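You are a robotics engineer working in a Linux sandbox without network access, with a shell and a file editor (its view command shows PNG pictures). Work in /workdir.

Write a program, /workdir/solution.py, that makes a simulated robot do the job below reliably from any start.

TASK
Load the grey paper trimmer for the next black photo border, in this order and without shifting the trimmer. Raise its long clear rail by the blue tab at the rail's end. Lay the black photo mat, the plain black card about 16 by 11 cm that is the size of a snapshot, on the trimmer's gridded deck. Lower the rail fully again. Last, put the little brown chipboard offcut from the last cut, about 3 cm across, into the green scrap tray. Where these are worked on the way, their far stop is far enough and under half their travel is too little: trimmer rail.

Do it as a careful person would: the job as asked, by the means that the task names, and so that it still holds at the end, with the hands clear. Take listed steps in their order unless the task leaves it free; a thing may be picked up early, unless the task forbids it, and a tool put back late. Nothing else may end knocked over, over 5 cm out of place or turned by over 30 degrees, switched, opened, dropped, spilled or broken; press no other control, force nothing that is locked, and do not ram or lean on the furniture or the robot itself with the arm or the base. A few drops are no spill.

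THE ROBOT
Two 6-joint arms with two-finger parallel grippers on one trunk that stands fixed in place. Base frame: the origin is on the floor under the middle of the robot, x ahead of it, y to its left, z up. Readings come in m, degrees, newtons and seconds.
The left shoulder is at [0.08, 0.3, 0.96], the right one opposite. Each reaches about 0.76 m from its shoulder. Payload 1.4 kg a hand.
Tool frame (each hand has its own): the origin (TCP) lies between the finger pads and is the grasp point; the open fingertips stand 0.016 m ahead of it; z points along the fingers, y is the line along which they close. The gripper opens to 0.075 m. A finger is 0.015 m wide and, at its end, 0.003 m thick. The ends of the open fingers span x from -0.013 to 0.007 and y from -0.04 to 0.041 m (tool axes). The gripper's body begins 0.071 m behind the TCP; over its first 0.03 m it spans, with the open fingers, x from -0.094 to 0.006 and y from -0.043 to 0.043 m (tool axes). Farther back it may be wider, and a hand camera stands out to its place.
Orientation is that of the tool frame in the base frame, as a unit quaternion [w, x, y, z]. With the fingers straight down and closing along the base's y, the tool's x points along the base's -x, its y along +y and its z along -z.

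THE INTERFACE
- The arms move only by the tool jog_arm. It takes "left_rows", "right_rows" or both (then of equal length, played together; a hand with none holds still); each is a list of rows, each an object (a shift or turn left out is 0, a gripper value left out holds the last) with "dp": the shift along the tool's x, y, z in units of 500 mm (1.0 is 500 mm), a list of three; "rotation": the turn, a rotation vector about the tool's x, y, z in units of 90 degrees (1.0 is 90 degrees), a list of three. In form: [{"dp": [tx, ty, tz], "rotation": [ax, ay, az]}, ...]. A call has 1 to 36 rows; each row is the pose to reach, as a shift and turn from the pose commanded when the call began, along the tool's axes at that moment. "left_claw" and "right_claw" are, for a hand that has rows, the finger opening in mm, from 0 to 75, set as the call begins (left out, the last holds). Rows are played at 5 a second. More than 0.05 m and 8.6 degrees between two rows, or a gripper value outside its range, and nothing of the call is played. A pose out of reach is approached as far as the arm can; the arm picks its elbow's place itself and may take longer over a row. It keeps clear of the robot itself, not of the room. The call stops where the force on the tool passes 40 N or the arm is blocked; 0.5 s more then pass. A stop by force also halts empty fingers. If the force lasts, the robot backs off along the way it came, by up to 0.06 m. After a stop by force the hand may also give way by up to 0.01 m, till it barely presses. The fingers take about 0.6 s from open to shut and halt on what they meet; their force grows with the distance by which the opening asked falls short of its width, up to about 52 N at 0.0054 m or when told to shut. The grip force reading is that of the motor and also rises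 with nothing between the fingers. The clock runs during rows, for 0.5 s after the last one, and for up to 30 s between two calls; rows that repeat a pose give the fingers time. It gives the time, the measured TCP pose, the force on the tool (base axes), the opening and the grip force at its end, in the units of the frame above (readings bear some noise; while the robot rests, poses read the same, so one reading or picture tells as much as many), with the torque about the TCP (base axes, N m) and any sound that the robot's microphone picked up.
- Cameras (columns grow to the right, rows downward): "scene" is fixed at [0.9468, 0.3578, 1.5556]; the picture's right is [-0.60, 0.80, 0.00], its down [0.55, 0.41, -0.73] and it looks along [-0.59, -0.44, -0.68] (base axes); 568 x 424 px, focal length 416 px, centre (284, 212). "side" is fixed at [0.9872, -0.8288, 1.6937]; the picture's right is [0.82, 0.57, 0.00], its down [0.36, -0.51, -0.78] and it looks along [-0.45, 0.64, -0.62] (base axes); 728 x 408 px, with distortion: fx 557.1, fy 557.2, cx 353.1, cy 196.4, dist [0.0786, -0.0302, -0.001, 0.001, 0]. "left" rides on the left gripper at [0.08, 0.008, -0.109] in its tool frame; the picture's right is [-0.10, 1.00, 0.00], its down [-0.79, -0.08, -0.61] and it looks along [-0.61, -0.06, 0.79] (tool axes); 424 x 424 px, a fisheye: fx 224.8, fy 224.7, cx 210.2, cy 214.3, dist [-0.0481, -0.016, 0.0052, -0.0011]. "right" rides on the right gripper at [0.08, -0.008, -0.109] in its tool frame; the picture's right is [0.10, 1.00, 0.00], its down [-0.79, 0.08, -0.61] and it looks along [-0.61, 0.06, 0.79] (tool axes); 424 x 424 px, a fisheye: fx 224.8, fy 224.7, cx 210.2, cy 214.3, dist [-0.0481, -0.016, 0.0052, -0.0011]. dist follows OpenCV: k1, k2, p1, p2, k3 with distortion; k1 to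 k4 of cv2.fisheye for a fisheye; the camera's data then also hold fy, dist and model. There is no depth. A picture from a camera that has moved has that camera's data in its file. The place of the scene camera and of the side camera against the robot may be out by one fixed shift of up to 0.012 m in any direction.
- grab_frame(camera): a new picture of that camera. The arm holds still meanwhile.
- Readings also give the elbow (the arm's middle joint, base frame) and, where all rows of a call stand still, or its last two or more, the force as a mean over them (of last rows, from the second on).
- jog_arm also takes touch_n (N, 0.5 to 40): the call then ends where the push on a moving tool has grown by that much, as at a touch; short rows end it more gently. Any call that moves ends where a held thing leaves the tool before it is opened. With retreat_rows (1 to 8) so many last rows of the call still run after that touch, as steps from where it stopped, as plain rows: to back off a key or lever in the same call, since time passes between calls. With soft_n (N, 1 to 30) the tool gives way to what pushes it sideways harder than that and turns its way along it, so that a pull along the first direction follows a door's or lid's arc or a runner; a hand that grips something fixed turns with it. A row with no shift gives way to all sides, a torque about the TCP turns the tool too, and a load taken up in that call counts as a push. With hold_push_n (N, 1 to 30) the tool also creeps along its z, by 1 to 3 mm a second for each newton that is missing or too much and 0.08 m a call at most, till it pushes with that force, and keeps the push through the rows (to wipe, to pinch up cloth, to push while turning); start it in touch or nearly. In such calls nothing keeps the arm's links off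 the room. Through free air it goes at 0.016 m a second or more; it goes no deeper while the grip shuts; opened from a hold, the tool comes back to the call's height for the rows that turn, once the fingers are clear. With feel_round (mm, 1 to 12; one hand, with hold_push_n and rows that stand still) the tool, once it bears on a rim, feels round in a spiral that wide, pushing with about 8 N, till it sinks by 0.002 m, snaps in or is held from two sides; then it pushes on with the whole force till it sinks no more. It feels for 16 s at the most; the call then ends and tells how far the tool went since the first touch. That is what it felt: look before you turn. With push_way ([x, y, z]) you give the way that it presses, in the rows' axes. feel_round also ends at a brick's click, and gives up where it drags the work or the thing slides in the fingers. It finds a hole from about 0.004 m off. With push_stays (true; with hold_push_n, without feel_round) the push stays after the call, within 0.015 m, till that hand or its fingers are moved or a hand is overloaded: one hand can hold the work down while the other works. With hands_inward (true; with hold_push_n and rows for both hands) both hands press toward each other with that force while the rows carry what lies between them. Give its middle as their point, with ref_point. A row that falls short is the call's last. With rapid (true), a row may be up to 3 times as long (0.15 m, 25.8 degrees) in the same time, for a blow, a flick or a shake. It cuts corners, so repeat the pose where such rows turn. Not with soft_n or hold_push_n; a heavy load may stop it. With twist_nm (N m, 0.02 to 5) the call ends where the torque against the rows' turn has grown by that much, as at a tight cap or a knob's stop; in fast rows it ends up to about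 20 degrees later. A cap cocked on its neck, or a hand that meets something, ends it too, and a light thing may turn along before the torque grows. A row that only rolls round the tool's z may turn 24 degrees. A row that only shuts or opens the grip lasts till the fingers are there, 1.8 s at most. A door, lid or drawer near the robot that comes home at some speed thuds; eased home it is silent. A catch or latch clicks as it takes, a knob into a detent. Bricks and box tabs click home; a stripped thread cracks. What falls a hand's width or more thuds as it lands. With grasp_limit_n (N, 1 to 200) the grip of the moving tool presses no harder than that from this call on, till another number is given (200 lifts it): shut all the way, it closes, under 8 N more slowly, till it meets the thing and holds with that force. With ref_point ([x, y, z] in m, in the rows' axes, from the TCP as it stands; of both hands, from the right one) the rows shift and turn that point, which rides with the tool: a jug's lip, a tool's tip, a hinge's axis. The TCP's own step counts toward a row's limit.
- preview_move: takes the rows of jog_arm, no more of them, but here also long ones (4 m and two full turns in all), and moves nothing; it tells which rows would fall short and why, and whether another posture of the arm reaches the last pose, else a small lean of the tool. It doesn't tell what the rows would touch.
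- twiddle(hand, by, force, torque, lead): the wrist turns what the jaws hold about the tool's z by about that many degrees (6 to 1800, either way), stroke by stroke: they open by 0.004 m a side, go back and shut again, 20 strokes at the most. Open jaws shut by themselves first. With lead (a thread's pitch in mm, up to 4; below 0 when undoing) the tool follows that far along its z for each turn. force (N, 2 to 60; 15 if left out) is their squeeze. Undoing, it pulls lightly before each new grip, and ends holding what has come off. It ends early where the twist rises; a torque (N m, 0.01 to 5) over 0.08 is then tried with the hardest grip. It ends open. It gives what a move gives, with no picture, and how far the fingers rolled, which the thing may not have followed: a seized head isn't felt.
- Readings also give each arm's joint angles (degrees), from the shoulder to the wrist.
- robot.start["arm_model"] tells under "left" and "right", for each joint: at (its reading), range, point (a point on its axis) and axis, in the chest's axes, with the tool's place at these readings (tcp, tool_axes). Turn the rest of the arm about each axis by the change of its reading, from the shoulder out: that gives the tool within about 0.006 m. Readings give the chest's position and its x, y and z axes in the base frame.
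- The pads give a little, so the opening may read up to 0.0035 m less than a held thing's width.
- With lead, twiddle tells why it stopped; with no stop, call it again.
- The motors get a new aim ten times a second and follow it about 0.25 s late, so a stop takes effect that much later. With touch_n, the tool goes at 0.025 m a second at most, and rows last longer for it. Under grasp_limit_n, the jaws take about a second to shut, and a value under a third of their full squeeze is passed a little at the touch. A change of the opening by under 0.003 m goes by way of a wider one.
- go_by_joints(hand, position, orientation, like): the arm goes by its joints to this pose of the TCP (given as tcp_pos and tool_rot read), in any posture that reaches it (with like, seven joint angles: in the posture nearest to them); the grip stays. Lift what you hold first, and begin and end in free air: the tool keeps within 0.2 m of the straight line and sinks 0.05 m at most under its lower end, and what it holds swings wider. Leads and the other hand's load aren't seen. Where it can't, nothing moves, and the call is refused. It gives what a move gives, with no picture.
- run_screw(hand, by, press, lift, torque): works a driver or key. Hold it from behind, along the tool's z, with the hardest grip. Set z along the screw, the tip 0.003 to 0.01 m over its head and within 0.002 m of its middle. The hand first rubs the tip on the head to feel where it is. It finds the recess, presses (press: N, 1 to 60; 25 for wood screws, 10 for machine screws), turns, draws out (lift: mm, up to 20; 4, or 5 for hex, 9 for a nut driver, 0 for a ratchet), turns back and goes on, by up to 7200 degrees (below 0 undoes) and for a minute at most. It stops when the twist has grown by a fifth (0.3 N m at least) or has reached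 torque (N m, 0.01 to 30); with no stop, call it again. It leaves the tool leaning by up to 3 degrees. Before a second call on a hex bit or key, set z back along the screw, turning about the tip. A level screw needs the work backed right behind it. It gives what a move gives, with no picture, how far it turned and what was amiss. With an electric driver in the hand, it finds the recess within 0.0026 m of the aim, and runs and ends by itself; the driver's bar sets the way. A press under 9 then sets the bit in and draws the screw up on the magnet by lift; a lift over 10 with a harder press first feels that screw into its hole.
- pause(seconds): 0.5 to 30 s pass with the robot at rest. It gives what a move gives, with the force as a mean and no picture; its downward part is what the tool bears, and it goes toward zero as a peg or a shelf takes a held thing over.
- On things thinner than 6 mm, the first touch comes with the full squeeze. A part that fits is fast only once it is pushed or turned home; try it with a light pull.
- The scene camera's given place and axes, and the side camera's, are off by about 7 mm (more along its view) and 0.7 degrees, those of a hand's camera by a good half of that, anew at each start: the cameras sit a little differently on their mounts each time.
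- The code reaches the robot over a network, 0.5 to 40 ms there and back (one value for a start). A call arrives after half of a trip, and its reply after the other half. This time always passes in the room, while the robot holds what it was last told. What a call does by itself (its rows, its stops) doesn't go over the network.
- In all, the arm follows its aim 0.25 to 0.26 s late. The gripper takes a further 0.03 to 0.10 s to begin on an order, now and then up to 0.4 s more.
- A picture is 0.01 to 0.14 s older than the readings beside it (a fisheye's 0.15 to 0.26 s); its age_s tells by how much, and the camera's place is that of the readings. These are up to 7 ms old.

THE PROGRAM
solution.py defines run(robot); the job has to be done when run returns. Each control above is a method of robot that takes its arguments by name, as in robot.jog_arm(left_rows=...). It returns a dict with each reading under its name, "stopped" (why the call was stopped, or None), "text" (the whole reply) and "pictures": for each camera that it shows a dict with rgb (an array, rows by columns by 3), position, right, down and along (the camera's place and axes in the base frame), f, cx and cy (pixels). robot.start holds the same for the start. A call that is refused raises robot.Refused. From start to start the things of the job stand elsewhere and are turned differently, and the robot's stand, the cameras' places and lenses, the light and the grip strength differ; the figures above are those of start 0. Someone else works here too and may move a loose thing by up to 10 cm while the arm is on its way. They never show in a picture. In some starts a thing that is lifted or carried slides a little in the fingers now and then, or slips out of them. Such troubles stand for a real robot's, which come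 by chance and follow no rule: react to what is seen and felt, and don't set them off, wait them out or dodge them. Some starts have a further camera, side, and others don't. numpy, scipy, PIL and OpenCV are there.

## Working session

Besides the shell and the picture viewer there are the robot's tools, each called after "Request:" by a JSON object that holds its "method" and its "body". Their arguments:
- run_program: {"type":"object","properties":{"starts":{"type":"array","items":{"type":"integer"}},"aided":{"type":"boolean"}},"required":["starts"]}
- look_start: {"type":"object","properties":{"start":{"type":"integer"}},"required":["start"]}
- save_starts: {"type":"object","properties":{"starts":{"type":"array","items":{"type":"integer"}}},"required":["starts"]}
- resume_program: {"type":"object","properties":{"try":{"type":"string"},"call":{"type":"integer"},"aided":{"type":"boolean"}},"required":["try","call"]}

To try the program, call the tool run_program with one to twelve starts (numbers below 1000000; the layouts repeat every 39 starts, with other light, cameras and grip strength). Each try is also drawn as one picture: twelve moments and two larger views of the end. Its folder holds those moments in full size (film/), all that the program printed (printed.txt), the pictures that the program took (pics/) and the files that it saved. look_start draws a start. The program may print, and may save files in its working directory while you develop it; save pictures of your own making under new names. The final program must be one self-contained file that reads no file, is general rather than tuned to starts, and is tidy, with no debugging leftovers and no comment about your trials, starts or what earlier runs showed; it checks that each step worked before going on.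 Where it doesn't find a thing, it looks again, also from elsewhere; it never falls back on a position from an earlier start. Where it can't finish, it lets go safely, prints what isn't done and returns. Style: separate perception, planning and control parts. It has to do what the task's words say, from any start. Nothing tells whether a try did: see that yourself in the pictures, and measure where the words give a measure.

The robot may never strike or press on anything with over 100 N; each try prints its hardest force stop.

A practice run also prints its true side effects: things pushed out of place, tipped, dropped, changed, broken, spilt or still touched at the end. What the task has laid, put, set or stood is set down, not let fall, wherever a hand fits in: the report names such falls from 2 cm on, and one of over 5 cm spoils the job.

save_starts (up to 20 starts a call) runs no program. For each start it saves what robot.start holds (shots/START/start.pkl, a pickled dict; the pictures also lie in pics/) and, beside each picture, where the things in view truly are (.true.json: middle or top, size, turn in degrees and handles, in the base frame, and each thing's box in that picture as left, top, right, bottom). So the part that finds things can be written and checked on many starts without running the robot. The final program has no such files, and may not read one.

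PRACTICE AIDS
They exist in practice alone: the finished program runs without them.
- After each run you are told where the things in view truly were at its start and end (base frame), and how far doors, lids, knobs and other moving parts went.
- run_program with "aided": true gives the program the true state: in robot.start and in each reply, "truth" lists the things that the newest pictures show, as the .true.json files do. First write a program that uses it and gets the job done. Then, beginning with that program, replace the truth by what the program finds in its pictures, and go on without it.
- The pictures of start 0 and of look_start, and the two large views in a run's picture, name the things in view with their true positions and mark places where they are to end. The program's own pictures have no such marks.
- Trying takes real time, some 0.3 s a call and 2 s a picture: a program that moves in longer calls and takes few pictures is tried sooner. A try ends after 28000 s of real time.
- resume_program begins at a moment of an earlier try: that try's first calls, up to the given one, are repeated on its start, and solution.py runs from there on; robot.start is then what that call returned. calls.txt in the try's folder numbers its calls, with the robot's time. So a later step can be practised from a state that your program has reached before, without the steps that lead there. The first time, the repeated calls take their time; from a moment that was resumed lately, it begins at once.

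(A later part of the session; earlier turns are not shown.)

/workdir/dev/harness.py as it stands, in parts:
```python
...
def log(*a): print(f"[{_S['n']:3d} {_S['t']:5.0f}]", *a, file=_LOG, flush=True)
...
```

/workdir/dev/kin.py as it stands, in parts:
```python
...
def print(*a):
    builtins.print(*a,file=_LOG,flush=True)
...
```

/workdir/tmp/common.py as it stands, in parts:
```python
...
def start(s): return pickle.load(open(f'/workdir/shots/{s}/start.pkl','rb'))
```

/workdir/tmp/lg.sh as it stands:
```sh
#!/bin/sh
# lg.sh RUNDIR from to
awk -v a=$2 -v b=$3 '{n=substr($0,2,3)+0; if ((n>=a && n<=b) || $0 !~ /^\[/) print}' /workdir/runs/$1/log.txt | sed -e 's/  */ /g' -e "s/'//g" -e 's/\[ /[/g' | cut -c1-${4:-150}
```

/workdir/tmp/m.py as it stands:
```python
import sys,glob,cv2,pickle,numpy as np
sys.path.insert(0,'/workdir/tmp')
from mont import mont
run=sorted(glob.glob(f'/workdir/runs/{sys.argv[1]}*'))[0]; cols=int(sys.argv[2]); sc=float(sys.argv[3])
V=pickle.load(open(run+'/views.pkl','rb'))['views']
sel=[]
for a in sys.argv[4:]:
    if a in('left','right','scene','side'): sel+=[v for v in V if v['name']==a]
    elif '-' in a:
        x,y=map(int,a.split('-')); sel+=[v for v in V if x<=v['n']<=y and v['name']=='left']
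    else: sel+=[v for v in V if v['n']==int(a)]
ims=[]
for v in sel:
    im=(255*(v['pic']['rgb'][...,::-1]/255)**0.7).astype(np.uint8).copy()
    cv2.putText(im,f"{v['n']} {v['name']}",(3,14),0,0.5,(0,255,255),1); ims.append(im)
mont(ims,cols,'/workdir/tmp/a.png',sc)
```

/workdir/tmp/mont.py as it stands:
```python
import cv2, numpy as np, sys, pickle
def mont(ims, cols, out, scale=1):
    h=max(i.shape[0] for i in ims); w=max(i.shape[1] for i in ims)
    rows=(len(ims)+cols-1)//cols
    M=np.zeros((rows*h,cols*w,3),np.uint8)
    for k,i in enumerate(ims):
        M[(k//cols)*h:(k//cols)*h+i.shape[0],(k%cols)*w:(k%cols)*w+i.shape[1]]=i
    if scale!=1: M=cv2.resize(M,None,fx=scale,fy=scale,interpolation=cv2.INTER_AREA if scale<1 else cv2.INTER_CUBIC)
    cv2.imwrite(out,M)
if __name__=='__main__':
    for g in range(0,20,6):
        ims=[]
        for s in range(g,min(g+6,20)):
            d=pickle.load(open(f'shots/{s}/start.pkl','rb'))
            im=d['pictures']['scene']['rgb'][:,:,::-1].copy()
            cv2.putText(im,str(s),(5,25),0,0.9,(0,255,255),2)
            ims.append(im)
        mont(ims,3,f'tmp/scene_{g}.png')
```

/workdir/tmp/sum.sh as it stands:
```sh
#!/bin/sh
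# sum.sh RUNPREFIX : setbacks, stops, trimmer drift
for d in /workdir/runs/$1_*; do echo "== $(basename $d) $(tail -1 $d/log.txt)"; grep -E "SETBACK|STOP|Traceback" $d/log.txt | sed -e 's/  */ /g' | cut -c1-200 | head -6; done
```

Request:
{"method": "run_program", "body": {"starts": [483,522,561,474,489,481,476,472], "aided": true}}

```text
start 483: the program ran to its end; ended at 514 s after 195 calls; force stops 0; side effects: none; picture: runs/053_start483/film.png
truly, at the start (base frame, m): trimmer rail middle [0.472, 0.42, 0.774], turned to -0.0 degrees (shut 0.0, open 100.0); black photo mat middle [0.18, 0.46, 0.762], its own corners [[0.098, 0.408, 0.76], [0.258, 0.402, 0.76], [0.262, 0.512, 0.76], [0.102, 0.518, 0.76]], 100% lying open; trimmer deck top [0.417, 0.43, 0.771], turned 0.0 degrees; chipboard offcut middle [0.034, 0.555, 0.761], turned -35.0 degrees; green scrap tray middle [0.182, 0.654, 0.775], turned 174.0 degrees; fern card middle [0.3, 0.768, 0.763], its own corners [[0.293, 0.705, 0.76], [0.359, 0.743, 0.763], [0.308, 0.831, 0.762], [0.242, 0.793, 0.76]], 100% lying open; hills snapshot middle [0.0, 0.655, 0.762], its own corners [[-0.078, 0.608, 0.76], [0.073, 0.6, 0.76], [0.078, 0.702, 0.76], [-0.073, 0.71, 0.76]], 100% lying open; swing-out ruler middle [0.307, 0.445, 0.768], turned to 0.0 degrees (shut 0.0, open 90.0); width stop middle [0.43, 0.595, 0.779], slid to 0.0 (shut 0.0, open 0.09); beach snapshot middle [-0.03, 0.48, 0.762], its own corners [[-0.102, 0.424, 0.76], [0.049, 0.434, 0.76], [0.042, 0.536, 0.76], [-0.109, 0.526, 0.761]], 100% lying open; narrow black mat middle [0.035, 0.86, 0.761], its own corners [[0.024, 0.755, 0.76], [0.053, 0.756, 0.76], [0.046, 0.965, 0.76], [0.017, 0.964, 0.76]], 100% lying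 open; journal card middle [-0.035, 0.81, 0.761], its own corners [[-0.071, 0.757, 0.76], [0.005, 0.761, 0.76], [0.0, 0.863, 0.76], [-0.076, 0.859, 0.76]], 100% lying open; black compass die-cut middle [0.367, 0.852, 0.763], turned -3.0 degrees; black wheel die-cut middle [0.354, 0.885, 0.763], turned 0.0 degrees; paper trimmer middle [0.412, 0.434, 0.77], turned 0.0 degrees; black arrow die-cut middle [0.341, 0.906, 0.763], turned 50.0 degrees
truly, at the end (base frame, m): trimmer rail middle [0.473, 0.42, 0.774], turned to 0.1 degrees (shut 0.0, open 100.0); black photo mat middle [0.413, 0.354, 0.77], its own corners [[0.488, 0.416, 0.771], [0.328, 0.401, 0.771], [0.339, 0.291, 0.768], [0.498, 0.306, 0.768]], 100% lying open; trimmer deck top [0.417, 0.43, 0.771], turned 0.0 degrees; chipboard offcut middle [0.18, 0.659, 0.765], turned -87.0 degrees; green scrap tray middle [0.182, 0.654, 0.775], turned 175.0 degrees; swing-out ruler middle [0.307, 0.444, 0.768], turned to 0.0 degrees (shut 0.0, open 90.0); width stop middle [0.43, 0.595, 0.779], slid to 0.0 (shut 0.0, open 0.09); paper trimmer middle [0.413, 0.434, 0.77], turned 0.0 degrees; fern card middle [0.3, 0.768, 0.763], its own corners [[0.293, 0.705, 0.76], [0.359, 0.743, 0.763], [0.308, 0.831, 0.762], [0.242, 0.793, 0.76]], 100% lying open
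truly, parts that move: trimmer rail turns from 0 (shut) to 100 (open) degrees: -0 at the start, -0 to 99.2 on the way, 0.1 at the end; swing-out ruler turns from 0 (shut) to 90 (open) degrees: 0 at the start, 0 to 0 on the way, 0 at the end; width stop slides from 0 (shut) to 90 (open) mm: 0 at the start, 0 to 0 on the way, 0 at the end; rubber roller turns from 0 (shut) to 360 (open) degrees: -0.1 at the start, -0.1 to -0.1 on the way, -0.1 at the end

start 522: the program ran to its end; ended at 377 s after 129 calls; force stops 0; side effects: none; picture: runs/053_start522/film.png
truly, at the start (base frame, m): trimmer rail middle [0.472, 0.42, 0.774], turned to -0.0 degrees (shut 0.0, open 100.0); black photo mat middle [0.18, 0.46, 0.762], its own corners [[0.098, 0.408, 0.76], [0.258, 0.402, 0.76], [0.262, 0.512, 0.76], [0.102, 0.518, 0.76]], 100% lying open; trimmer deck top [0.417, 0.43, 0.771], turned 0.0 degrees; chipboard offcut middle [0.034, 0.555, 0.761], turned -35.0 degrees; green scrap tray middle [0.182, 0.654, 0.775], turned 174.0 degrees; fern card middle [0.3, 0.768, 0.763], its own corners [[0.293, 0.705, 0.76], [0.359, 0.743, 0.763], [0.308, 0.831, 0.762], [0.242, 0.793, 0.76]], 100% lying open; hills snapshot middle [0.0, 0.655, 0.762], its own corners [[-0.078, 0.608, 0.76], [0.073, 0.6, 0.76], [0.078, 0.702, 0.76], [-0.073, 0.71, 0.76]], 100% lying open; swing-out ruler middle [0.307, 0.445, 0.768], turned to 0.0 degrees (shut 0.0, open 90.0); width stop middle [0.43, 0.595, 0.779], slid to 0.0 (shut 0.0, open 0.09); black feather die-cut middle [0.35, 0.822, 0.763], turned 20.0 degrees; beach snapshot middle [-0.03, 0.48, 0.762], its own corners [[-0.102, 0.424, 0.76], [0.049, 0.434, 0.76], [0.042, 0.536, 0.76], [-0.109, 0.526,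 0.761]], 100% lying open; narrow black mat middle [0.035, 0.86, 0.761], its own corners [[0.024, 0.755, 0.76], [0.053, 0.756, 0.76], [0.046, 0.965, 0.76], [0.017, 0.964, 0.76]], 100% lying open; journal card middle [-0.035, 0.81, 0.761], its own corners [[-0.071, 0.757, 0.76], [0.005, 0.761, 0.76], [0.0, 0.863, 0.76], [-0.076, 0.859, 0.76]], 100% lying open; black compass die-cut middle [0.367, 0.852, 0.763], turned -3.0 degrees; black wheel die-cut middle [0.354, 0.885, 0.763], turned 0.0 degrees; paper trimmer middle [0.412, 0.434, 0.77], turned 0.0 degrees
truly, at the end (base frame, m): trimmer rail middle [0.473, 0.42, 0.774], turned to 0.1 degrees (shut 0.0, open 100.0); black photo mat middle [0.414, 0.354, 0.77], its own corners [[0.487, 0.418, 0.771], [0.328, 0.4, 0.771], [0.34, 0.291, 0.768], [0.499, 0.309, 0.768]], 100% lying open; trimmer deck top [0.417, 0.43, 0.771], turned 0.0 degrees; chipboard offcut middle [0.181, 0.652, 0.765], turned -60.0 degrees; green scrap tray middle [0.182, 0.654, 0.775], turned 174.0 degrees; swing-out ruler middle [0.307, 0.445, 0.768], turned to 0.0 degrees (shut 0.0, open 90.0); width stop middle [0.43, 0.595, 0.779], slid to 0.0 (shut 0.0, open 0.09); paper trimmer middle [0.413, 0.434, 0.77], turned 0.0 degrees; fern card middle [0.3, 0.768, 0.763], its own corners [[0.293, 0.705, 0.76], [0.359, 0.743, 0.763], [0.308, 0.831, 0.762], [0.242, 0.793, 0.76]], 100% lying open
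truly, parts that move: trimmer rail turns from 0 (shut) to 100 (open) degrees: -0 at the start, -0 to 99 on the way, 0.1 at the end; swing-out ruler turns from 0 (shut) to 90 (open) degrees: 0 at the start, 0 to 0 on the way, 0 at the end; width stop slides from 0 (shut) to 90 (open) mm: 0 at the start, 0 to 0 on the way, 0 at the end; rubber roller turns from 0 (shut) to 360 (open) degrees: -0.1 at the start, -0.1 to -0.1 on the way, -0.1 at the end

start 561: the program ran to its end; ended at 389 s after 128 calls; force stops 0; side effects: none; picture: runs/053_start561/film.png
truly, at the start (base frame, m): trimmer rail middle [0.472, 0.42, 0.774], turned to -0.0 degrees (shut 0.0, open 100.0); black photo mat middle [0.18, 0.46, 0.762], its own corners [[0.098, 0.408, 0.76], [0.258, 0.402, 0.76], [0.262, 0.512, 0.76], [0.102, 0.518, 0.76]], 100% lying open; trimmer deck top [0.417, 0.43, 0.771], turned 0.0 degrees; chipboard offcut middle [0.034, 0.555, 0.761], turned -35.0 degrees; green scrap tray middle [0.182, 0.654, 0.775], turned 174.0 degrees; fern card middle [0.3, 0.768, 0.763], its own corners [[0.293, 0.705, 0.76], [0.359, 0.743, 0.763], [0.308, 0.831, 0.762], [0.242, 0.793, 0.76]], 100% lying open; hills snapshot middle [0.0, 0.655, 0.762], its own corners [[-0.078, 0.608, 0.76], [0.073, 0.6, 0.76], [0.078, 0.702, 0.76], [-0.073, 0.71, 0.76]], 100% lying open; swing-out ruler middle [0.307, 0.445, 0.768], turned to 0.0 degrees (shut 0.0, open 90.0); width stop middle [0.43, 0.595, 0.779], slid to 0.0 (shut 0.0, open 0.09); black feather die-cut middle [0.35, 0.822, 0.763], turned 20.0 degrees; beach snapshot middle [-0.03, 0.48, 0.762], its own corners [[-0.102, 0.424, 0.76], [0.049, 0.434, 0.76], [0.042, 0.536, 0.76], [-0.109, 0.526, 0.761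]], 100% lying open; narrow black mat middle [0.035, 0.86, 0.761], its own corners [[0.024, 0.755, 0.76], [0.053, 0.756, 0.76], [0.046, 0.965, 0.76], [0.017, 0.964, 0.76]], 100% lying open; black compass die-cut middle [0.367, 0.852, 0.763], turned -3.0 degrees; journal card middle [-0.035, 0.81, 0.761], its own corners [[-0.071, 0.757, 0.76], [0.005, 0.761, 0.76], [0.0, 0.863, 0.76], [-0.076, 0.859, 0.76]], 100% lying open; black wheel die-cut middle [0.354, 0.885, 0.763], turned 0.0 degrees; paper trimmer middle [0.412, 0.434, 0.77], turned 0.0 degrees
truly, at the end (base frame, m): trimmer rail middle [0.472, 0.42, 0.774], turned to 0.1 degrees (shut 0.0, open 100.0); black photo mat middle [0.412, 0.353, 0.77], its own corners [[0.485, 0.416, 0.771], [0.326, 0.399, 0.771], [0.338, 0.29, 0.768], [0.497, 0.307, 0.768]], 100% lying open; trimmer deck top [0.417, 0.43, 0.771], turned 0.0 degrees; chipboard offcut middle [0.179, 0.657, 0.765], turned -59.0 degrees; green scrap tray middle [0.182, 0.654, 0.775], turned 175.0 degrees; swing-out ruler middle [0.307, 0.445, 0.768], turned to 0.0 degrees (shut 0.0, open 90.0); width stop middle [0.43, 0.595, 0.779], slid to 0.0 (shut 0.0, open 0.09); paper trimmer middle [0.413, 0.434, 0.77], turned 0.0 degrees; fern card middle [0.3, 0.768, 0.763], its own corners [[0.293, 0.705, 0.76], [0.359, 0.743, 0.763], [0.308, 0.831, 0.762], [0.242, 0.793, 0.76]], 100% lying open
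truly, parts that move: trimmer rail turns from 0 (shut) to 100 (open) degrees: -0 at the start, -0 to 99.4 on the way, 0.1 at the end; swing-out ruler turns from 0 (shut) to 90 (open) degrees: 0 at the start, 0 to 0 on the way, 0 at the end; width stop slides from 0 (shut) to 90 (open) mm: 0 at the start, 0 to 0 on the way, 0 at the end; rubber roller turns from 0 (shut) to 360 (open) degrees: -0.1 at the start, -0.1 to -0.1 on the way, -0.1 at the end

start 474: the program ran to its end; ended at 474 s after 194 calls; force stops 0; side effects: none; picture: runs/053_start474/film.png
truly, at the start (base frame, m): trimmer rail middle [0.522, 0.37, 0.774], turned to -0.0 degrees (shut 0.0, open 100.0); black photo mat middle [0.23, 0.41, 0.762], its own corners [[0.148, 0.358, 0.76], [0.308, 0.352, 0.76], [0.312, 0.462, 0.76], [0.152, 0.468, 0.76]], 100% lying open; trimmer deck top [0.467, 0.38, 0.771], turned 0.0 degrees; chipboard offcut middle [0.146, 0.483, 0.761], turned 60.0 degrees; green scrap tray middle [0.202, 0.605, 0.775], turned -68.0 degrees; swing-out ruler middle [0.357, 0.395, 0.768], turned to 0.0 degrees (shut 0.0, open 90.0); paper trimmer middle [0.462, 0.384, 0.77], turned 0.0 degrees; width stop middle [0.48, 0.545, 0.779], slid to 0.0 (shut 0.0, open 0.09); beach snapshot middle [0.02, 0.43, 0.762], its own corners [[-0.052, 0.374, 0.76], [0.099, 0.384, 0.76], [0.092, 0.486, 0.76], [-0.059, 0.476, 0.761]], 100% lying open; fern card middle [0.35, 0.718, 0.763], its own corners [[0.343, 0.655, 0.76], [0.409, 0.693, 0.763], [0.358, 0.781, 0.762], [0.292, 0.743, 0.76]], 100% lying open
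truly, at the end (base frame, m): trimmer rail middle [0.522, 0.37, 0.774], turned to 0.1 degrees (shut 0.0, open 100.0); black photo mat middle [0.466, 0.379, 0.772], its own corners [[0.392, 0.316, 0.77], [0.551, 0.333, 0.77], [0.54, 0.442, 0.773], [0.381, 0.425, 0.773]], 100% lying open; trimmer deck top [0.467, 0.38, 0.771], turned 0.0 degrees; chipboard offcut middle [0.2, 0.605, 0.765], turned 58.0 degrees; green scrap tray middle [0.202, 0.605, 0.775], turned -68.0 degrees; swing-out ruler middle [0.357, 0.395, 0.768], turned to 0.0 degrees (shut 0.0, open 90.0); width stop middle [0.48, 0.545, 0.779], slid to 0.0 (shut 0.0, open 0.09); hills snapshot middle [0.05, 0.605, 0.762], its own corners [[-0.028, 0.558, 0.76], [0.123, 0.55, 0.76], [0.128, 0.652, 0.76], [-0.023, 0.66, 0.76]], 100% lying open; fern card middle [0.35, 0.718, 0.763], its own corners [[0.343, 0.655, 0.76], [0.409, 0.693, 0.763], [0.358, 0.781, 0.762], [0.292, 0.743, 0.76]], 100% lying open; beach snapshot middle [0.02, 0.43, 0.762], its own corners [[-0.052, 0.374, 0.76], [0.099, 0.384, 0.76], [0.092, 0.486, 0.76], [-0.059, 0.476, 0.761]], 100% lying open; paper trimmer middle [0.463, 0.384, 0.77], turned 0.0 degrees
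truly, parts that move: trimmer rail turns from 0 (shut) to 100 (open) degrees: -0 at the start, -0 to 99.1 on the way, 0.1 at the end; swing-out ruler turns from 0 (shut) to 90 (open) degrees: 0 at the start, 0 to 0 on the way, 0 at the end; width stop slides from 0 (shut) to 90 (open) mm: 0 at the start, 0 to 0 on the way, 0 at the end; rubber roller turns from 0 (shut) to 360 (open) degrees: -0.1 at the start, -0.1 to -0.1 on the way, -0.1 at the end; embosser lever turns from -9 (shut) to 0 (open) degrees: -9 at the start, -9 to -9 on the way, -9 at the end

start 489: the program ran to its end; ended at 357 s after 147 calls; force stops 0; side effects: none; picture: runs/053_start489/film.png
truly, at the start (base frame, m): trimmer rail middle [0.522, 0.42, 0.774], turned to -0.0 degrees (shut 0.0, open 100.0); black photo mat middle [0.23, 0.46, 0.762], its own corners [[0.148, 0.408, 0.76], [0.308, 0.402, 0.76], [0.312, 0.512, 0.76], [0.152, 0.518, 0.76]], 100% lying open; trimmer deck top [0.467, 0.43, 0.771], turned 0.0 degrees; chipboard offcut middle [0.088, 0.583, 0.761], turned 56.0 degrees; green scrap tray middle [0.253, 0.605, 0.775], turned -126.0 degrees; hills snapshot middle [0.05, 0.655, 0.762], its own corners [[-0.028, 0.608, 0.76], [0.123, 0.6, 0.76], [0.128, 0.702, 0.76], [-0.023, 0.71, 0.76]], 100% lying open; fern card middle [0.35, 0.768, 0.763], its own corners [[0.343, 0.705, 0.76], [0.409, 0.743, 0.763], [0.358, 0.831, 0.762], [0.292, 0.793, 0.76]], 100% lying open; beach snapshot middle [0.02, 0.48, 0.762], its own corners [[-0.052, 0.424, 0.76], [0.099, 0.434, 0.76], [0.092, 0.536, 0.76], [-0.059, 0.526, 0.761]], 100% lying open; swing-out ruler middle [0.357, 0.445, 0.768], turned to 0.0 degrees (shut 0.0, open 90.0); journal card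 middle [0.015, 0.81, 0.761], its own corners [[-0.021, 0.757, 0.76], [0.055, 0.761, 0.76], [0.05, 0.863, 0.76], [-0.026, 0.859, 0.76]], 100% lying open; narrow black mat middle [0.085, 0.86, 0.761], its own corners [[0.074, 0.755, 0.76], [0.103, 0.756, 0.76], [0.096, 0.965, 0.76], [0.067, 0.964, 0.76]], 100% lying open; rubber brayer middle [-0.076, 0.725, 0.772], turned 3.0 degrees; width stop middle [0.48, 0.595, 0.779], slid to 0.0 (shut 0.0, open 0.09); rubber roller middle [-0.08, 0.8, 0.776], turned to -0.1 degrees (shut 0.0, open 360.0); black compass die-cut middle [0.417, 0.852, 0.763], turned -3.0 degrees; paper trimmer middle [0.462, 0.434, 0.77], turned 0.0 degrees
truly, at the end (base frame, m): trimmer rail middle [0.522, 0.42, 0.774], turned to 0.1 degrees (shut 0.0, open 100.0); black photo mat middle [0.465, 0.429, 0.772], its own corners [[0.392, 0.365, 0.77], [0.551, 0.383, 0.77], [0.539, 0.492, 0.773], [0.38, 0.474, 0.773]], 100% lying open; trimmer deck top [0.467, 0.43, 0.771], turned 0.0 degrees; chipboard offcut middle [0.252, 0.606, 0.765], turned 12.0 degrees; green scrap tray middle [0.253, 0.605, 0.775], turned -126.0 degrees; swing-out ruler middle [0.357, 0.445, 0.768], turned to 0.0 degrees (shut 0.0, open 90.0); width stop middle [0.48, 0.595, 0.779], slid to 0.0 (shut 0.0, open 0.09); paper trimmer middle [0.463, 0.434, 0.77], turned 0.0 degrees; beach snapshot middle [0.02, 0.48, 0.762], its own corners [[-0.052, 0.424, 0.76], [0.099, 0.434, 0.76], [0.092, 0.536, 0.76], [-0.059, 0.526, 0.761]], 100% lying open; hills snapshot middle [0.05, 0.655, 0.762], its own corners [[-0.028, 0.608, 0.76], [0.123, 0.6, 0.76], [0.129, 0.702, 0.76], [-0.023, 0.71, 0.76]], 100% lying open; fern card middle [0.35, 0.768, 0.763], its own corners [[0.343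, 0.705, 0.76], [0.409, 0.743, 0.763], [0.358, 0.831, 0.762], [0.292, 0.793, 0.76]], 100% lying open
truly, parts that move: trimmer rail turns from 0 (shut) to 100 (open) degrees: -0 at the start, -0 to 100 on the way, 0.1 at the end; swing-out ruler turns from 0 (shut) to 90 (open) degrees: 0 at the start, 0 to 0 on the way, 0 at the end; width stop slides from 0 (shut) to 90 (open) mm: 0 at the start, 0 to 0 on the way, 0 at the end; rubber roller turns from 0 (shut) to 360 (open) degrees: -0.1 at the start, -0.1 to -0.1 on the way, -0.1 at the end

start 481: the program ran to its end; ended at 472 s after 195 calls; force stops 0; side effects: none; picture: runs/053_start481/film.png
truly, at the start (base frame, m): trimmer rail middle [0.631, -0.037, 0.774], turned to -0.0 degrees (shut 0.0, open 100.0); black photo mat middle [0.453, 0.198, 0.762], its own corners [[0.358, 0.219, 0.76], [0.467, 0.102, 0.76], [0.547, 0.177, 0.76], [0.438, 0.294, 0.76]], 100% lying open; trimmer deck top [0.599, 0.009, 0.771], turned -45.0 degrees; chipboard offcut middle [0.65, 0.259, 0.761], turned 72.0 degrees; green scrap tray middle [0.601, 0.356, 0.775], turned 138.0 degrees; beach snapshot middle [0.318, 0.361, 0.762], its own corners [[0.227, 0.372, 0.76], [0.342, 0.272, 0.76], [0.409, 0.349, 0.76], [0.294, 0.449, 0.761]], 100% lying open; hills snapshot middle [0.463, 0.463, 0.762], its own corners [[0.375, 0.485, 0.76], [0.476, 0.373, 0.76], [0.552, 0.441, 0.76], [0.45, 0.554, 0.76]], 100% lying open; swing-out ruler middle [0.532, 0.098, 0.768], turned to 0.0 degrees (shut 0.0, open 90.0); rubber brayer middle [0.424, 0.601, 0.772], turned -42.0 degrees; journal card middle [0.548, 0.598, 0.761], its own corners [[0.486, 0.585, 0.76], [0.542, 0.534, 0.76], [0.61, 0.61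, 0.76], [0.554, 0.661, 0.76]], 100% lying open; paper trimmer middle [0.598, 0.015, 0.77], turned -45.0 degrees; fern card middle [0.756, 0.331, 0.763], its own corners [[0.706, 0.291, 0.76], [0.779, 0.272, 0.763], [0.805, 0.37, 0.762], [0.732, 0.39, 0.76]], 100% lying open; rubber roller middle [0.474, 0.658, 0.776], turned to -0.1 degrees (shut 0.0, open 360.0); narrow black mat middle [0.633, 0.583, 0.761], its own corners [[0.551, 0.516, 0.76], [0.572, 0.497, 0.76], [0.715, 0.65, 0.76], [0.694, 0.67, 0.76]], 100% lying open; width stop middle [0.725, 0.117, 0.779], slid to 0.0 (shut 0.0, open 0.09); black feather die-cut middle [0.828, 0.334, 0.763], turned -25.0 degrees
truly, at the end (base frame, m): trimmer rail middle [0.631, -0.037, 0.774], turned to 0.2 degrees (shut 0.0, open 100.0); black photo mat middle [0.604, 0.007, 0.772], its own corners [[0.621, 0.103, 0.774], [0.508, -0.011, 0.77], [0.586, -0.088, 0.77], [0.699, 0.025, 0.774]], 100% lying open; trimmer deck top [0.599, 0.009, 0.771], turned -45.0 degrees; chipboard offcut middle [0.595, 0.357, 0.765], turned -165.0 degrees; green scrap tray middle [0.601, 0.356, 0.775], turned 138.0 degrees; rubber brayer middle [0.424, 0.601, 0.772], turned -42.0 degrees; beach snapshot middle [0.318, 0.361, 0.762], its own corners [[0.227, 0.372, 0.76], [0.342, 0.272, 0.76], [0.409, 0.349, 0.76], [0.294, 0.449, 0.761]], 100% lying open; hills snapshot middle [0.463, 0.463, 0.762], its own corners [[0.375, 0.485, 0.76], [0.476, 0.373, 0.76], [0.552, 0.441, 0.76], [0.45, 0.554, 0.76]], 100% lying open; rubber roller middle [0.474, 0.658, 0.776], turned to -0.1 degrees (shut 0.0, open 360.0)
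truly, parts that move: trimmer rail turns from 0 (shut) to 100 (open) degrees: -0 at the start, -0 to 99.5 on the way, 0.2 at the end; swing-out ruler turns from 0 (shut) to 90 (open) degrees: 0 at the start, 0 to 0 on the way, 0 at the end; rubber roller turns from 0 (shut) to 360 (open) degrees: -0.1 at the start, -0.1 to -0.1 on the way, -0.1 at the end; width stop slides from 0 (shut) to 90 (open) mm: 0 at the start, 0 to 0 on the way, 0 at the end

start 476: the program ran to its end; ended at 354 s after 136 calls; force stops 0; side effects: none; picture: runs/053_start476/film.png
truly, at the start (base frame, m): trimmer rail middle [0.631, -0.037, 0.774], turned to -0.0 degrees (shut 0.0, open 100.0); black photo mat middle [0.453, 0.198, 0.762], its own corners [[0.358, 0.219, 0.76], [0.467, 0.102, 0.76], [0.547, 0.177, 0.76], [0.438, 0.294, 0.76]], 100% lying open; trimmer deck top [0.599, 0.009, 0.771], turned -45.0 degrees; chipboard offcut middle [0.616, 0.282, 0.761], turned -5.0 degrees; green scrap tray middle [0.556, 0.346, 0.775], turned 39.0 degrees; beach snapshot middle [0.318, 0.361, 0.762], its own corners [[0.227, 0.372, 0.76], [0.342, 0.272, 0.76], [0.409, 0.349, 0.76], [0.294, 0.449, 0.761]], 100% lying open; hills snapshot middle [0.463, 0.463, 0.762], its own corners [[0.375, 0.485, 0.76], [0.476, 0.373, 0.76], [0.552, 0.441, 0.76], [0.45, 0.554, 0.76]], 100% lying open; swing-out ruler middle [0.532, 0.098, 0.768], turned to 0.0 degrees (shut 0.0, open 90.0); rubber brayer middle [0.424, 0.601, 0.772], turned -42.0 degrees; journal card middle [0.548, 0.598, 0.761], its own corners [[0.486, 0.585, 0.76], [0.542, 0.534, 0.76], [0.61, 0.61, 0.76], [0.554, 0.661, 0.76]], 100% lying open; paper trimmer middle [0.598, 0.015, 0.77], turned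 -45.0 degrees; fern card middle [0.756, 0.331, 0.763], its own corners [[0.706, 0.291, 0.76], [0.779, 0.272, 0.763], [0.805, 0.37, 0.762], [0.732, 0.39, 0.76]], 100% lying open; rubber roller middle [0.474, 0.658, 0.776], turned to -0.1 degrees (shut 0.0, open 360.0); narrow black mat middle [0.633, 0.583, 0.761], its own corners [[0.551, 0.516, 0.76], [0.572, 0.497, 0.76], [0.715, 0.65, 0.76], [0.694, 0.67, 0.76]], 100% lying open; width stop middle [0.725, 0.117, 0.779], slid to 0.0 (shut 0.0, open 0.09)
truly, at the end (base frame, m): trimmer rail middle [0.631, -0.037, 0.774], turned to 0.1 degrees (shut 0.0, open 100.0); black photo mat middle [0.603, 0.006, 0.772], its own corners [[0.62, 0.101, 0.774], [0.508, -0.013, 0.77], [0.586, -0.09, 0.77], [0.698, 0.024, 0.774]], 100% lying open; trimmer deck top [0.599, 0.009, 0.771], turned -45.0 degrees; chipboard offcut middle [0.555, 0.349, 0.765], turned 2.0 degrees; green scrap tray middle [0.556, 0.346, 0.775], turned 39.0 degrees; rubber brayer middle [0.424, 0.601, 0.772], turned -42.0 degrees; beach snapshot middle [0.318, 0.361, 0.762], its own corners [[0.227, 0.372, 0.76], [0.342, 0.272, 0.76], [0.409, 0.349, 0.76], [0.294, 0.449, 0.761]], 100% lying open; hills snapshot middle [0.463, 0.463, 0.762], its own corners [[0.375, 0.485, 0.76], [0.476, 0.373, 0.76], [0.552, 0.441, 0.76], [0.45, 0.554, 0.76]], 100% lying open; rubber roller middle [0.474, 0.658, 0.776], turned to -0.1 degrees (shut 0.0, open 360.0)
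truly, parts that move: trimmer rail turns from 0 (shut) to 100 (open) degrees: -0 at the start, -0 to 99 on the way, 0.1 at the end; swing-out ruler turns from 0 (shut) to 90 (open) degrees: 0 at the start, 0 to 0 on the way, 0 at the end; rubber roller turns from 0 (shut) to 360 (open) degrees: -0.1 at the start, -0.1 to -0.1 on the way, -0.1 at the end; width stop slides from 0 (shut) to 90 (open) mm: 0 at the start, 0 to 0 on the way, 0 at the end; embosser lever turns from -9 (shut) to 0 (open) degrees: -9 at the start, -9 to -9 on the way, -9 at the end

start 472: the program ran to its end; ended at 350 s after 127 calls; force stops 0; side effects: none; picture: runs/053_start472/film.png
truly, at the start (base frame, m): trimmer rail middle [0.56, -0.108, 0.774], turned to -0.0 degrees (shut 0.0, open 100.0); black photo mat middle [0.382, 0.127, 0.762], its own corners [[0.287, 0.148, 0.76], [0.396, 0.031, 0.76], [0.477, 0.106, 0.76], [0.368, 0.223, 0.76]], 100% lying open; trimmer deck top [0.528, -0.061, 0.771], turned -45.0 degrees; chipboard offcut middle [0.482, 0.194, 0.761], turned -113.0 degrees; green scrap tray middle [0.57, 0.344, 0.775], turned 164.0 degrees; hills snapshot middle [0.392, 0.392, 0.762], its own corners [[0.304, 0.415, 0.76], [0.405, 0.302, 0.76], [0.481, 0.37, 0.76], [0.38, 0.483, 0.76]], 100% lying open; beach snapshot middle [0.247, 0.29, 0.762], its own corners [[0.157, 0.301, 0.76], [0.271, 0.202, 0.76], [0.338, 0.279, 0.76], [0.224, 0.378, 0.761]], 100% lying open; rubber brayer middle [0.353, 0.531, 0.772], turned -42.0 degrees; journal card middle [0.477, 0.527, 0.761], its own corners [[0.415, 0.515, 0.76], [0.471, 0.464, 0.76], [0.54, 0.539, 0.76], [0.483, 0.59, 0.76]], 100% lying open; narrow black mat middle [0.562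, 0.513, 0.761], its own corners [[0.48, 0.446, 0.76], [0.501, 0.426, 0.76], [0.644, 0.579, 0.76], [0.623, 0.599, 0.76]], 100% lying open; paper trimmer middle [0.528, -0.055, 0.77], turned -45.0 degrees; rubber roller middle [0.403, 0.587, 0.776], turned to -0.1 degrees (shut 0.0, open 360.0); swing-out ruler middle [0.461, 0.027, 0.768], turned to 0.0 degrees (shut 0.0, open 90.0); fern card middle [0.685, 0.26, 0.763], its own corners [[0.635, 0.221, 0.76], [0.708, 0.201, 0.763], [0.735, 0.3, 0.762], [0.662, 0.319, 0.76]], 100% lying open; width stop middle [0.654, 0.046, 0.779], slid to 0.0 (shut 0.0, open 0.09); black feather die-cut middle [0.758, 0.263, 0.763], turned -25.0 degrees
truly, at the end (base frame, m): trimmer rail middle [0.56, -0.108, 0.774], turned to 0.1 degrees (shut 0.0, open 100.0); black photo mat middle [0.527, -0.063, 0.772], its own corners [[0.541, 0.033, 0.773], [0.433, -0.085, 0.769], [0.514, -0.159, 0.77], [0.622, -0.041, 0.774]], 100% lying open; trimmer deck top [0.528, -0.062, 0.771], turned -45.0 degrees; chipboard offcut middle [0.564, 0.343, 0.765], turned -94.0 degrees; green scrap tray middle [0.57, 0.344, 0.775], turned 164.0 degrees; rubber brayer middle [0.353, 0.531, 0.772], turned -42.0 degrees; rubber roller middle [0.403, 0.587, 0.776], turned to -0.1 degrees (shut 0.0, open 360.0); hills snapshot middle [0.392, 0.392, 0.762], its own corners [[0.304, 0.415, 0.76], [0.405, 0.302, 0.76], [0.481, 0.37, 0.76], [0.38, 0.483, 0.76]], 100% lying open; journal card middle [0.477, 0.527, 0.761], its own corners [[0.415, 0.515, 0.76], [0.471, 0.464, 0.76], [0.54, 0.539, 0.76], [0.483, 0.59, 0.76]], 100% lying open; beach snapshot middle [0.247, 0.29, 0.762], its own corners [[0.157, 0.301, 0.76], [0.271, 0.202, 0.76], [0.338, 0.279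, 0.76], [0.224, 0.378, 0.761]], 100% lying open
truly, parts that move: trimmer rail turns from 0 (shut) to 100 (open) degrees: -0 at the start, -0 to 98.9 on the way, 0.1 at the end; rubber roller turns from 0 (shut) to 360 (open) degrees: -0.1 at the start, -0.1 to -0.1 on the way, -0.1 at the end; swing-out ruler turns from 0 (shut) to 90 (open) degrees: 0 at the start, 0 to 0 on the way, 0 at the end; width stop slides from 0 (shut) to 90 (open) mm: 0 at the start, 0 to 0 on the way, 0 at the end
```

```bash
cd /workdir; tmp/sum.sh 053
```

```text
== 053_start472 [127   350] END cpu 91
== 053_start474 [194   474] END cpu 115
[160 413] SETBACK the offcut was not found
== 053_start476 [136   354] END cpu 72
== 053_start481 [195   472] END cpu 124
[117 312] SETBACK the offcut has been moved
[136 353] SETBACK the offcut has been moved
[160 404] SETBACK the fingers missed the offcut
== 053_start483 [195   514] END cpu 165
[116 351] SETBACK the fingers missed the offcut
[138 401] SETBACK the offcut slipped out of the fingers
[160 447] SETBACK the fingers missed the offcut
== 053_start489 [147   357] END cpu 81
[112 295] SETBACK the fingers missed the offcut
== 053_start522 [129   377] END cpu 130
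== 053_start561 [128   389] END cpu 117
```

```bash
cd /workdir; for r in 483 489 481; do echo == $r; grep -E "TRUE chip|SETBACK|STOP|plan_pick|pick_offcut>(trace|grip)" runs/053_start$r/log.txt | sed -e 's/  */ /g' -e "s/'//g" -e 's/bin_offcut>pick_offcut>//' -e 's/chipboard offcut//' | cut -c1-110 | grep -v -E "grip.* w [23][0-9]\.[0-9] 0\.[0-9]"; done; echo == 474;  grep -E "TRUE chip|SETBACK|cand" runs/053_start474/log.txt | sed -e 's/  */ /g' -e "s/'//g" | cut -c1-110 | sed -n '1,9p;30,42p'
```

```text
== 483
[ 1 0] TRUE  {centre: [0.034, 0.555, 0.761], yaw: -35.0, tilt: 0}
[109 327] plan_pick => (1.080, [-1.8 0.3 2.2 0.7 1.6 0.8], G90) 2.7s
[115 344] trace l tip [-383.8 126.6 2.4] miss [ 0.2 -0.4 2. ] F [-0.8, 2.9, 5.8] w 26.4 0.1 
[116 351] grip l tip [-384. 126.3 3.6] miss [-0. -0.8 3.3] F [-0.1, 1.0, 7.4] w 0.0 2.3 
[116 351] SETBACK the fingers missed the offcut
[122 363] TRUE  {centre: [0.035, 0.551, 0.761], yaw: -46.0, tilt: 0}
[130 375] plan_pick => (1.080, [-1.7 0.3 2.2 0.7 1.6 0.6], G90) 2.3s
[136 392] trace l tip [-383. 122.3 2.1] miss [ 0.7 -1.5 2.1] F [0.5, -1.0, 7.0] w 26.0 0.0 
[137 399] grip l tip [-383. 122.3 2.1] miss [ 0.7 -1.4 2.1] F [-0.7, -0.2, 7.9] w 22.8 3.5 
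[138 401] trace l tip [-383.6 123.8 46. ] miss [-0.9 -0.4 -1.9] F [-0.3, -0.4, -1.6] w 0.6 0.0 
[138 401] SETBACK the offcut slipped out of the fingers
[153 427] plan_pick => (1.080, [-1.7 0.3 2.2 0.7 1.6 0.6], G90) 2.2s
[159 444] trace l tip [-385.4 122.9 2.2] miss [-0.5 -0.3 1.7] F [0.0, 0.0, 7.2] w 26.8 0.1 
[160 447] grip l tip [-386. 123. 3.4] miss [-0.9 -0.2 2.9] F [-0.7, 0.3, 8.2] w 0.0 4.4 
[160 447] SETBACK the fingers missed the offcut
[166 459] TRUE  {centre: [0.034, 0.547, 0.761], yaw: -61.0, tilt: 0}
[174 472] plan_pick => (1.080, [-1.7 0.3 2.2 0.7 1.6 0.4], G90) 2.6s
[180 488] trace l tip [-385.7 118.4 2.8] miss [-0.4 -1.5 2.9] F [0.2, -1.1, 5.8] w 26.6 0.0 
[181 491] grip l tip [-387.1 117.6 2.9] miss [-1.8 -2.3 3.1] F [-0.1, 0.8, 5.8] w 12.9 4.8 
[182 493] trace l tip [-384.7 120.3 46.5] miss [-0.9 -0.4 -1.4] F [-0.9, -0.4, -2.6] w 12.9 4.5 
[184 498] TRUE  {centre: [0.18, 0.661, 0.806], yaw: -86.0, tilt: 1}
[192 510] TRUE  {centre: [0.18, 0.659, 0.765], yaw: -87.0, tilt: 0}
== 489
[ 1 0] TRUE  {centre: [0.088, 0.583, 0.761], yaw: 56.0, tilt: 0}
[105 278] plan_pick => (1.080, [-1.4 0.4 2. 0.7 1.6 -0.5], G90) 2.0s
[111 292] trace l tip [-381.4 152.7 0.5] miss [-0.8 -0.1 0.8] F [-0.6, 0.0, 3.7] w 26.3 0.0 
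[112 295] grip l tip [-381.1 153.4 2.1] miss [-0.6 0.6 2.4] F [0.4, 0.8, 3.7] w 0.0 43.2 
[112 295] SETBACK the fingers missed the offcut
[118 305] TRUE  {centre: [0.087, 0.582, 0.761], yaw: 42.0, tilt: 0}
[126 318] plan_pick => (1.080, [-1.4 0.3 2.1 0.7 1.6 -0.6], G90) 2.0s
[132 332] trace l tip [-380.3 151.1 0.3] miss [-0.1 -0.3 0.5] F [0.5, 0.5, 5.3] w 26.8 0.1 
[133 334] grip l tip [-380.2 150.7 0.4] miss [ 0. -0.6 0.5] F [-0.1, 1.8, 4.0] w 12.7 6.4 
[134 336] trace l tip [-380.2 151.5 47.1] miss [-0.1 -0.9 -0.8] F [0.7, 0.0, -1.9] w 12.8 6.4 
[136 341] TRUE  {centre: [0.252, 0.606, 0.808], yaw: 13.0, tilt: 1}
[144 354] TRUE  {centre: [0.252, 0.606, 0.765], yaw: 12.0, tilt: 0}
== 481
[ 1 0] TRUE  {centre: [0.65, 0.259, 0.761], yaw: 72.0, tilt: 0}
[111 294] plan_pick => (2.660, [ 0. 1.1 0.8 0.8 1.3 -0.5], G90) 3.1s
[113 301] plan_pick => (2.944, [ 0. 1.1 0.8 0.8 1.3 -0.4], G90) 3.3s
[115 306] plan_pick => (2.915, [-0. 1.1 0.8 0.8 1.1 -0.7], G90) 3.1s
[117 312] SETBACK the offcut has been moved
[130 334] plan_pick => (2.651, [ 0. 1.1 0.8 0.8 1.3 -0.5], G90) 3.2s
[132 341] plan_pick => (3.134, [ 0. 1.1 0.8 0.8 1.4 -0.3], G90) 3.4s
[134 347] plan_pick => (2.784, [ 0. 1.1 0.8 0.8 1.2 -0.6], G90) 3.0s
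[136 353] SETBACK the offcut has been moved
[149 375] plan_pick => (2.651, [ 0. 1.1 0.8 0.8 1.3 -0.5], G90) 3.1s
[151 381] plan_pick => (3.100, [ 0. 1.1 0.8 0.8 1.4 -0.3], G90) 3.1s
[153 387] plan_pick => (2.607, [ 0. 1.1 0.8 0.8 1.4 -0.4], G90) 2.7s
[159 400] trace l tip [-142.9 213.5 0.9] miss [-0.7 -1. 2.2] F [-6.4, 0.2, 5.3] w 34.9 0.1 
[160 404] grip l tip [-141.7 213.3 1.1] miss [ 0.4 -1.1 2.5] F [4.4, -0.6, 6.4] w 0.0 7.9 
[160 404] SETBACK the fingers missed the offcut
[166 415] TRUE  {centre: [0.67, 0.249, 0.761], yaw: -175.0, tilt: 0}
[174 427] plan_pick => (2.190, [0.1 1.1 0.8 0.7 1.7 0.2], G90) 2.9s
[180 444] trace l tip [-116.7 220.9 1.1] miss [-0.4 -0.8 -1.2] F [-8.8, 0.4, 3.4] w 26.6 0.1 
[181 447] grip l tip [-115.8 223.5 1.3] miss [ 0.7 1.5 -0.8] F [6.0, -0.6, 4.0] w 12.6 7.6 
[182 449] trace l tip [-122.6 218.8 40.8] miss [-3.8 -3.2 -7. ] F [0.0, 0.3, -2.4] w 12.6 7.3 
[184 455] TRUE  {centre: [0.596, 0.356, 0.803], yaw: -165.0, tilt: 2}
[192 467] TRUE  {centre: [0.595, 0.357, 0.765], yaw: -165.0, tilt: 0}
== 474
[ 1 0] TRUE chipboard offcut {centre: [0.146, 0.483, 0.761], yaw: 60.0, tilt: 0}
[ 18 37] offcut_candidates => ((0.069, P[-321.9 105.5] 60)) 0.9s
[102 269] offcut_candidates => ((0.102, P[-323.2 101.8] 60), (0.022, P[-361.2 101.8] -0)) 1.3s
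[104 273] offcut_candidates => ((0.017, P[-313.2 128.2] 165)) 0.8s
[106 276] offcut_candidates => ((0.113, P[-323.4 102.6] 60), (0.027, P[-509.2 195.9] 170)) 1.3s
[108 280] offcut_candidates => ((0.023, P[-347.9 129.2] 102)) 0.8s
[110 284] offcut_candidates => ((0.032, P[-234.3 92.8] -0), (0.025, P[-257.4 71.8] 170)) 1.4s
[112 289] offcut_candidates => ((0.030, P[-238.9 96.7] 90)) 0.9s
[114 293] offcut_candidates => ((0.112, P[-323.6 101.4] 60), (0.033, P[-508.5 195.6] 170)) 1.3s
[152 395] offcut_candidates => ((0.024, P[-260.4 318.7] 100), (0.020, P[-337.3 367.8] 170)) 1.2s
[154 400] offcut_candidates => ((0.022, P[-148.4 -37.7] 110), (0.016, P[-168.4 -36.7] 110)) 1.3s
[156 404] offcut_candidates => ((0.024, P[-117.3 241.8] 90), (0.022, P[-179.4 192. ] 120)) 1.3s
[158 409] offcut_candidates => ((0.044, P[-621.6 212.9] 70), (0.041, P[-502.4 332.6] -0)) 1.2s
[160 413] offcut_candidates => ((0.022, P[-598.6 194.4] 177)) 0.6s
[160 413] SETBACK the offcut was not found
[169 428] offcut_candidates => ((0.106, P[-322.4 101.9] 60), (0.025, P[-351.3 143. ] 170)) 1.2s
[171 431] offcut_candidates => ((0.042, P[-322.4 106.9] 42)) 0.6s
[173 436] offcut_candidates => ((0.118, P[-321.9 103.4] 60)) 1.4s
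[183 459] TRUE chipboard offcut {centre: [0.201, 0.606, 0.809], yaw: 58.0, tilt: 0}
[191 470] TRUE chipboard offcut {centre: [0.2, 0.605, 0.765], yaw: 58.0, tilt: 0}
```

```bash
cd /workdir; cat > tmp/pk.py <<'E'
import glob,re,numpy as np,sys
R=[]
for f in sorted(glob.glob('runs/0[3456]*/log.txt')):
    if f[5:8]<'036': continue
    L=open(f).read().split('\n'); s=int(re.search(r'start(\d+)',f)[1])
    for i,l in enumerate(L):
        if 'plan_pick' in l: pl=l
        if re.search(r'pick_offcut>trace',l) and 'pick_offcut>grip' in L[i+1]:
            n=lambda l:[float(x) for x in re.findall(r'-?\d+\.\d*',l[l.index('tip'):])]
            a,b=n(l),n(L[i+1]); ok=not any('SETBACK' in x for x in L[i+2:i+4]); q=[float(x) for x in re.findall(r'-?\d+\.\d*',pl[pl.index('=>'):])][1:7]
            R.append((ok,f[5:-8],s%39,q,a[2],a[5],a[8],b[2]-a[2],a[9],b[9],int(L[i+1][5:10])-int(l[5:10])))
for r in R:
    if not r[0]: print(*[round(x,1) if isinstance(x,float) else x for x in r])
G=np.array([r[4:] for r in R if r[0]]); print(len(G),'z,missz,Fz,rise,open,w,dt\n',np.percentile(G,[5,25,50,75,95],axis=0).round(1))
for name,sel in (('beam',lambda r:r[2] in(6,15,21)),('other',lambda r:r[2] not in(6,15,21))): print(name,sum(sel(r) for r in R),sum(sel(r) and not r[0] for r in R))
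E
python tmp/pk.py; tmp/lg.sh 053_start481 104 117 130 | grep -E "cand|travel|absorb"; python tmp/m.py 053_start474 3 1 104 171; cp tmp/a.png tmp/b.png;  python tmp/m.py 053_start481 3 1 113 115 117
```

```text
False 036_start105 27 [0.4, 0.3, 2.1, 0.7, 1.6, -0.4] 0.3 0.6 2.9 1.4 27.0 0.0 3
False 037_start85 7 [0.2, 0.7, 1.6, 0.9, 1.6, -1.0] 0.6 1.1 3.4 0.2 26.8 0.0 3
False 041_start7061 2 [0.1, 0.8, 1.4, 0.9, 1.6, 0.3] -0.2 -0.2 3.4 1.2 26.6 0.0 3
False 048_start240 6 [-0.8, 0.3, 2.2, 0.7, 1.6, 0.1] -0.0 0.3 5.5 1.3 26.8 0.0 4
False 049_start357 6 [-1.1, 0.1, 2.4, 0.7, 1.6, -0.0] 0.2 0.1 3.5 -0.1 26.8 0.0 3
False 049_start357 6 [-1.8, 0.2, 2.3, 0.7, 1.6, -1.7] 0.7 0.5 5.6 -0.1 26.8 0.0 3
False 049_start357 6 [-1.8, 0.2, 2.2, 0.7, 1.6, -1.9] 0.6 1.2 6.6 -0.2 26.8 0.0 3
False 053_start481 13 [0.0, 1.1, 0.8, 0.8, 1.4, -0.4] 0.9 2.2 5.3 0.2 34.9 0.0 4
False 053_start483 15 [-1.8, 0.3, 2.2, 0.7, 1.6, 0.8] 2.4 2.0 5.8 1.2 26.4 0.0 7
False 053_start483 15 [-1.7, 0.3, 2.2, 0.7, 1.6, 0.6] 2.1 2.1 7.0 0.0 26.0 22.8 7
False 053_start483 15 [-1.7, 0.3, 2.2, 0.7, 1.6, 0.6] 2.2 1.7 7.2 1.2 26.8 0.0 3
False 053_start489 21 [-1.4, 0.4, 2.0, 0.7, 1.6, -0.5] 0.5 0.8 3.7 1.6 26.3 0.0 3
63 z,missz,Fz,rise,open,w,dt
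 [[-1.2 -2.6  2.1 -0.2 26.  12.5  2. ]
 [-0.6 -1.2  3.  -0.1 26.2 12.7  2. ]
 [ 0.  -0.6  3.8  0.  26.4 12.9  3. ]
 [ 1.1  0.5  4.6  0.1 26.9 13.   3. ]
 [ 2.3  2.3  5.9  0.3 27.  13.3  3. ]]
beam 25 8
other 50 4
[104 281] pick_offcut>locate_offcut>look_at>travel l tip [-396.1 218.1 74.6] miss [-0.3 0.8 -3.1] F [2.2, -0.5, -1.5] w 74.9 0.0 
[105 281] absorb left tmef -> tf [-0. -0.1 -0.1]
[105 281] offcut_candidates => ((0.030, P[-511.2 197.3] 165), (0.023, P[-280.4 74.3] 165)) 1.2s
[106 285] pick_offcut>locate_offcut>look_at>travel l tip [-279.7 98.7 76.7] miss [-1.5 0.2 -1. ] F [5.2, 0.1, 0.6] w 74.9 0.0 
[107 285] absorb left tmef -> tmef [-0. 0. 0.]
[107 285] offcut_candidates => ((0.055, P[-139.7 214.4] 115), (0.024, P[-238.9 131.3] 95)) 1.4s
[108 289] offcut>inspect_for_offcut>look_at>travel l tip [-157.4 192.9 61.5] miss [0.9 -1.4 0.5] F [-8.2, -0.8, -0.6] w 74.9 0.0 
[109 289] absorb left tmef -> tmf [0.4 -0.1 -0.2]
[109 289] offcut_candidates => ((0.108, P[-139.5 212.9] 117)) 0.7s
[110 294] offcut>inspect_for_offcut>look_at>travel l tip [-161.8 206.1 60.7] miss [1.3 2.5 -0.7] F [6.4, -1.5, 0.3] w 74.9 0.1 
[111 294] absorb left tmef -> tmef [-0.2 -0. -0.1]
[111 294] offcut_candidates => ((0.101, P[-139.3 214. ] 117)) 1.3s
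[112 301] cut>pick_offcut>hover_over_offcut>travel l tip [-138.9 211.4 41.9] miss [-0.8 -1.7 -6.3] F [-9.1, 0.1, -0.4] w 74.9 0.0 
[113 301] absorb left tmef -> tmef [-0.1 0. -0.1]
[113 301] offcut_candidates => ((0.054, P[-136.5 208.3] 120)) 0.7s
[114 306] cut>pick_offcut>hover_over_offcut>travel l tip [-139.7 209.7 42. ] miss [-2. -0. -5.8] F [8.7, 0.0, -0.6] w 74.9 0.1 
[115 306] absorb left tmef -> tmef [-0.1 -0. -0.3]
[115 306] offcut_candidates => ((0.067, P[-139. 213.6] 102)) 0.7s
[116 312] cut>pick_offcut>hover_over_offcut>travel l tip [-138.2 211.3 46.7] miss [-0.3 -1.4 -1.7] F [-8.1, -0.8, 0.3] w 74.9 0.1 
[117 312] absorb left tmef -> tmf [0. 0.1 -0.2]
[117 312] offcut_candidates => ((0.007, P[-115.3 213.2] 108)) 0.7s
```

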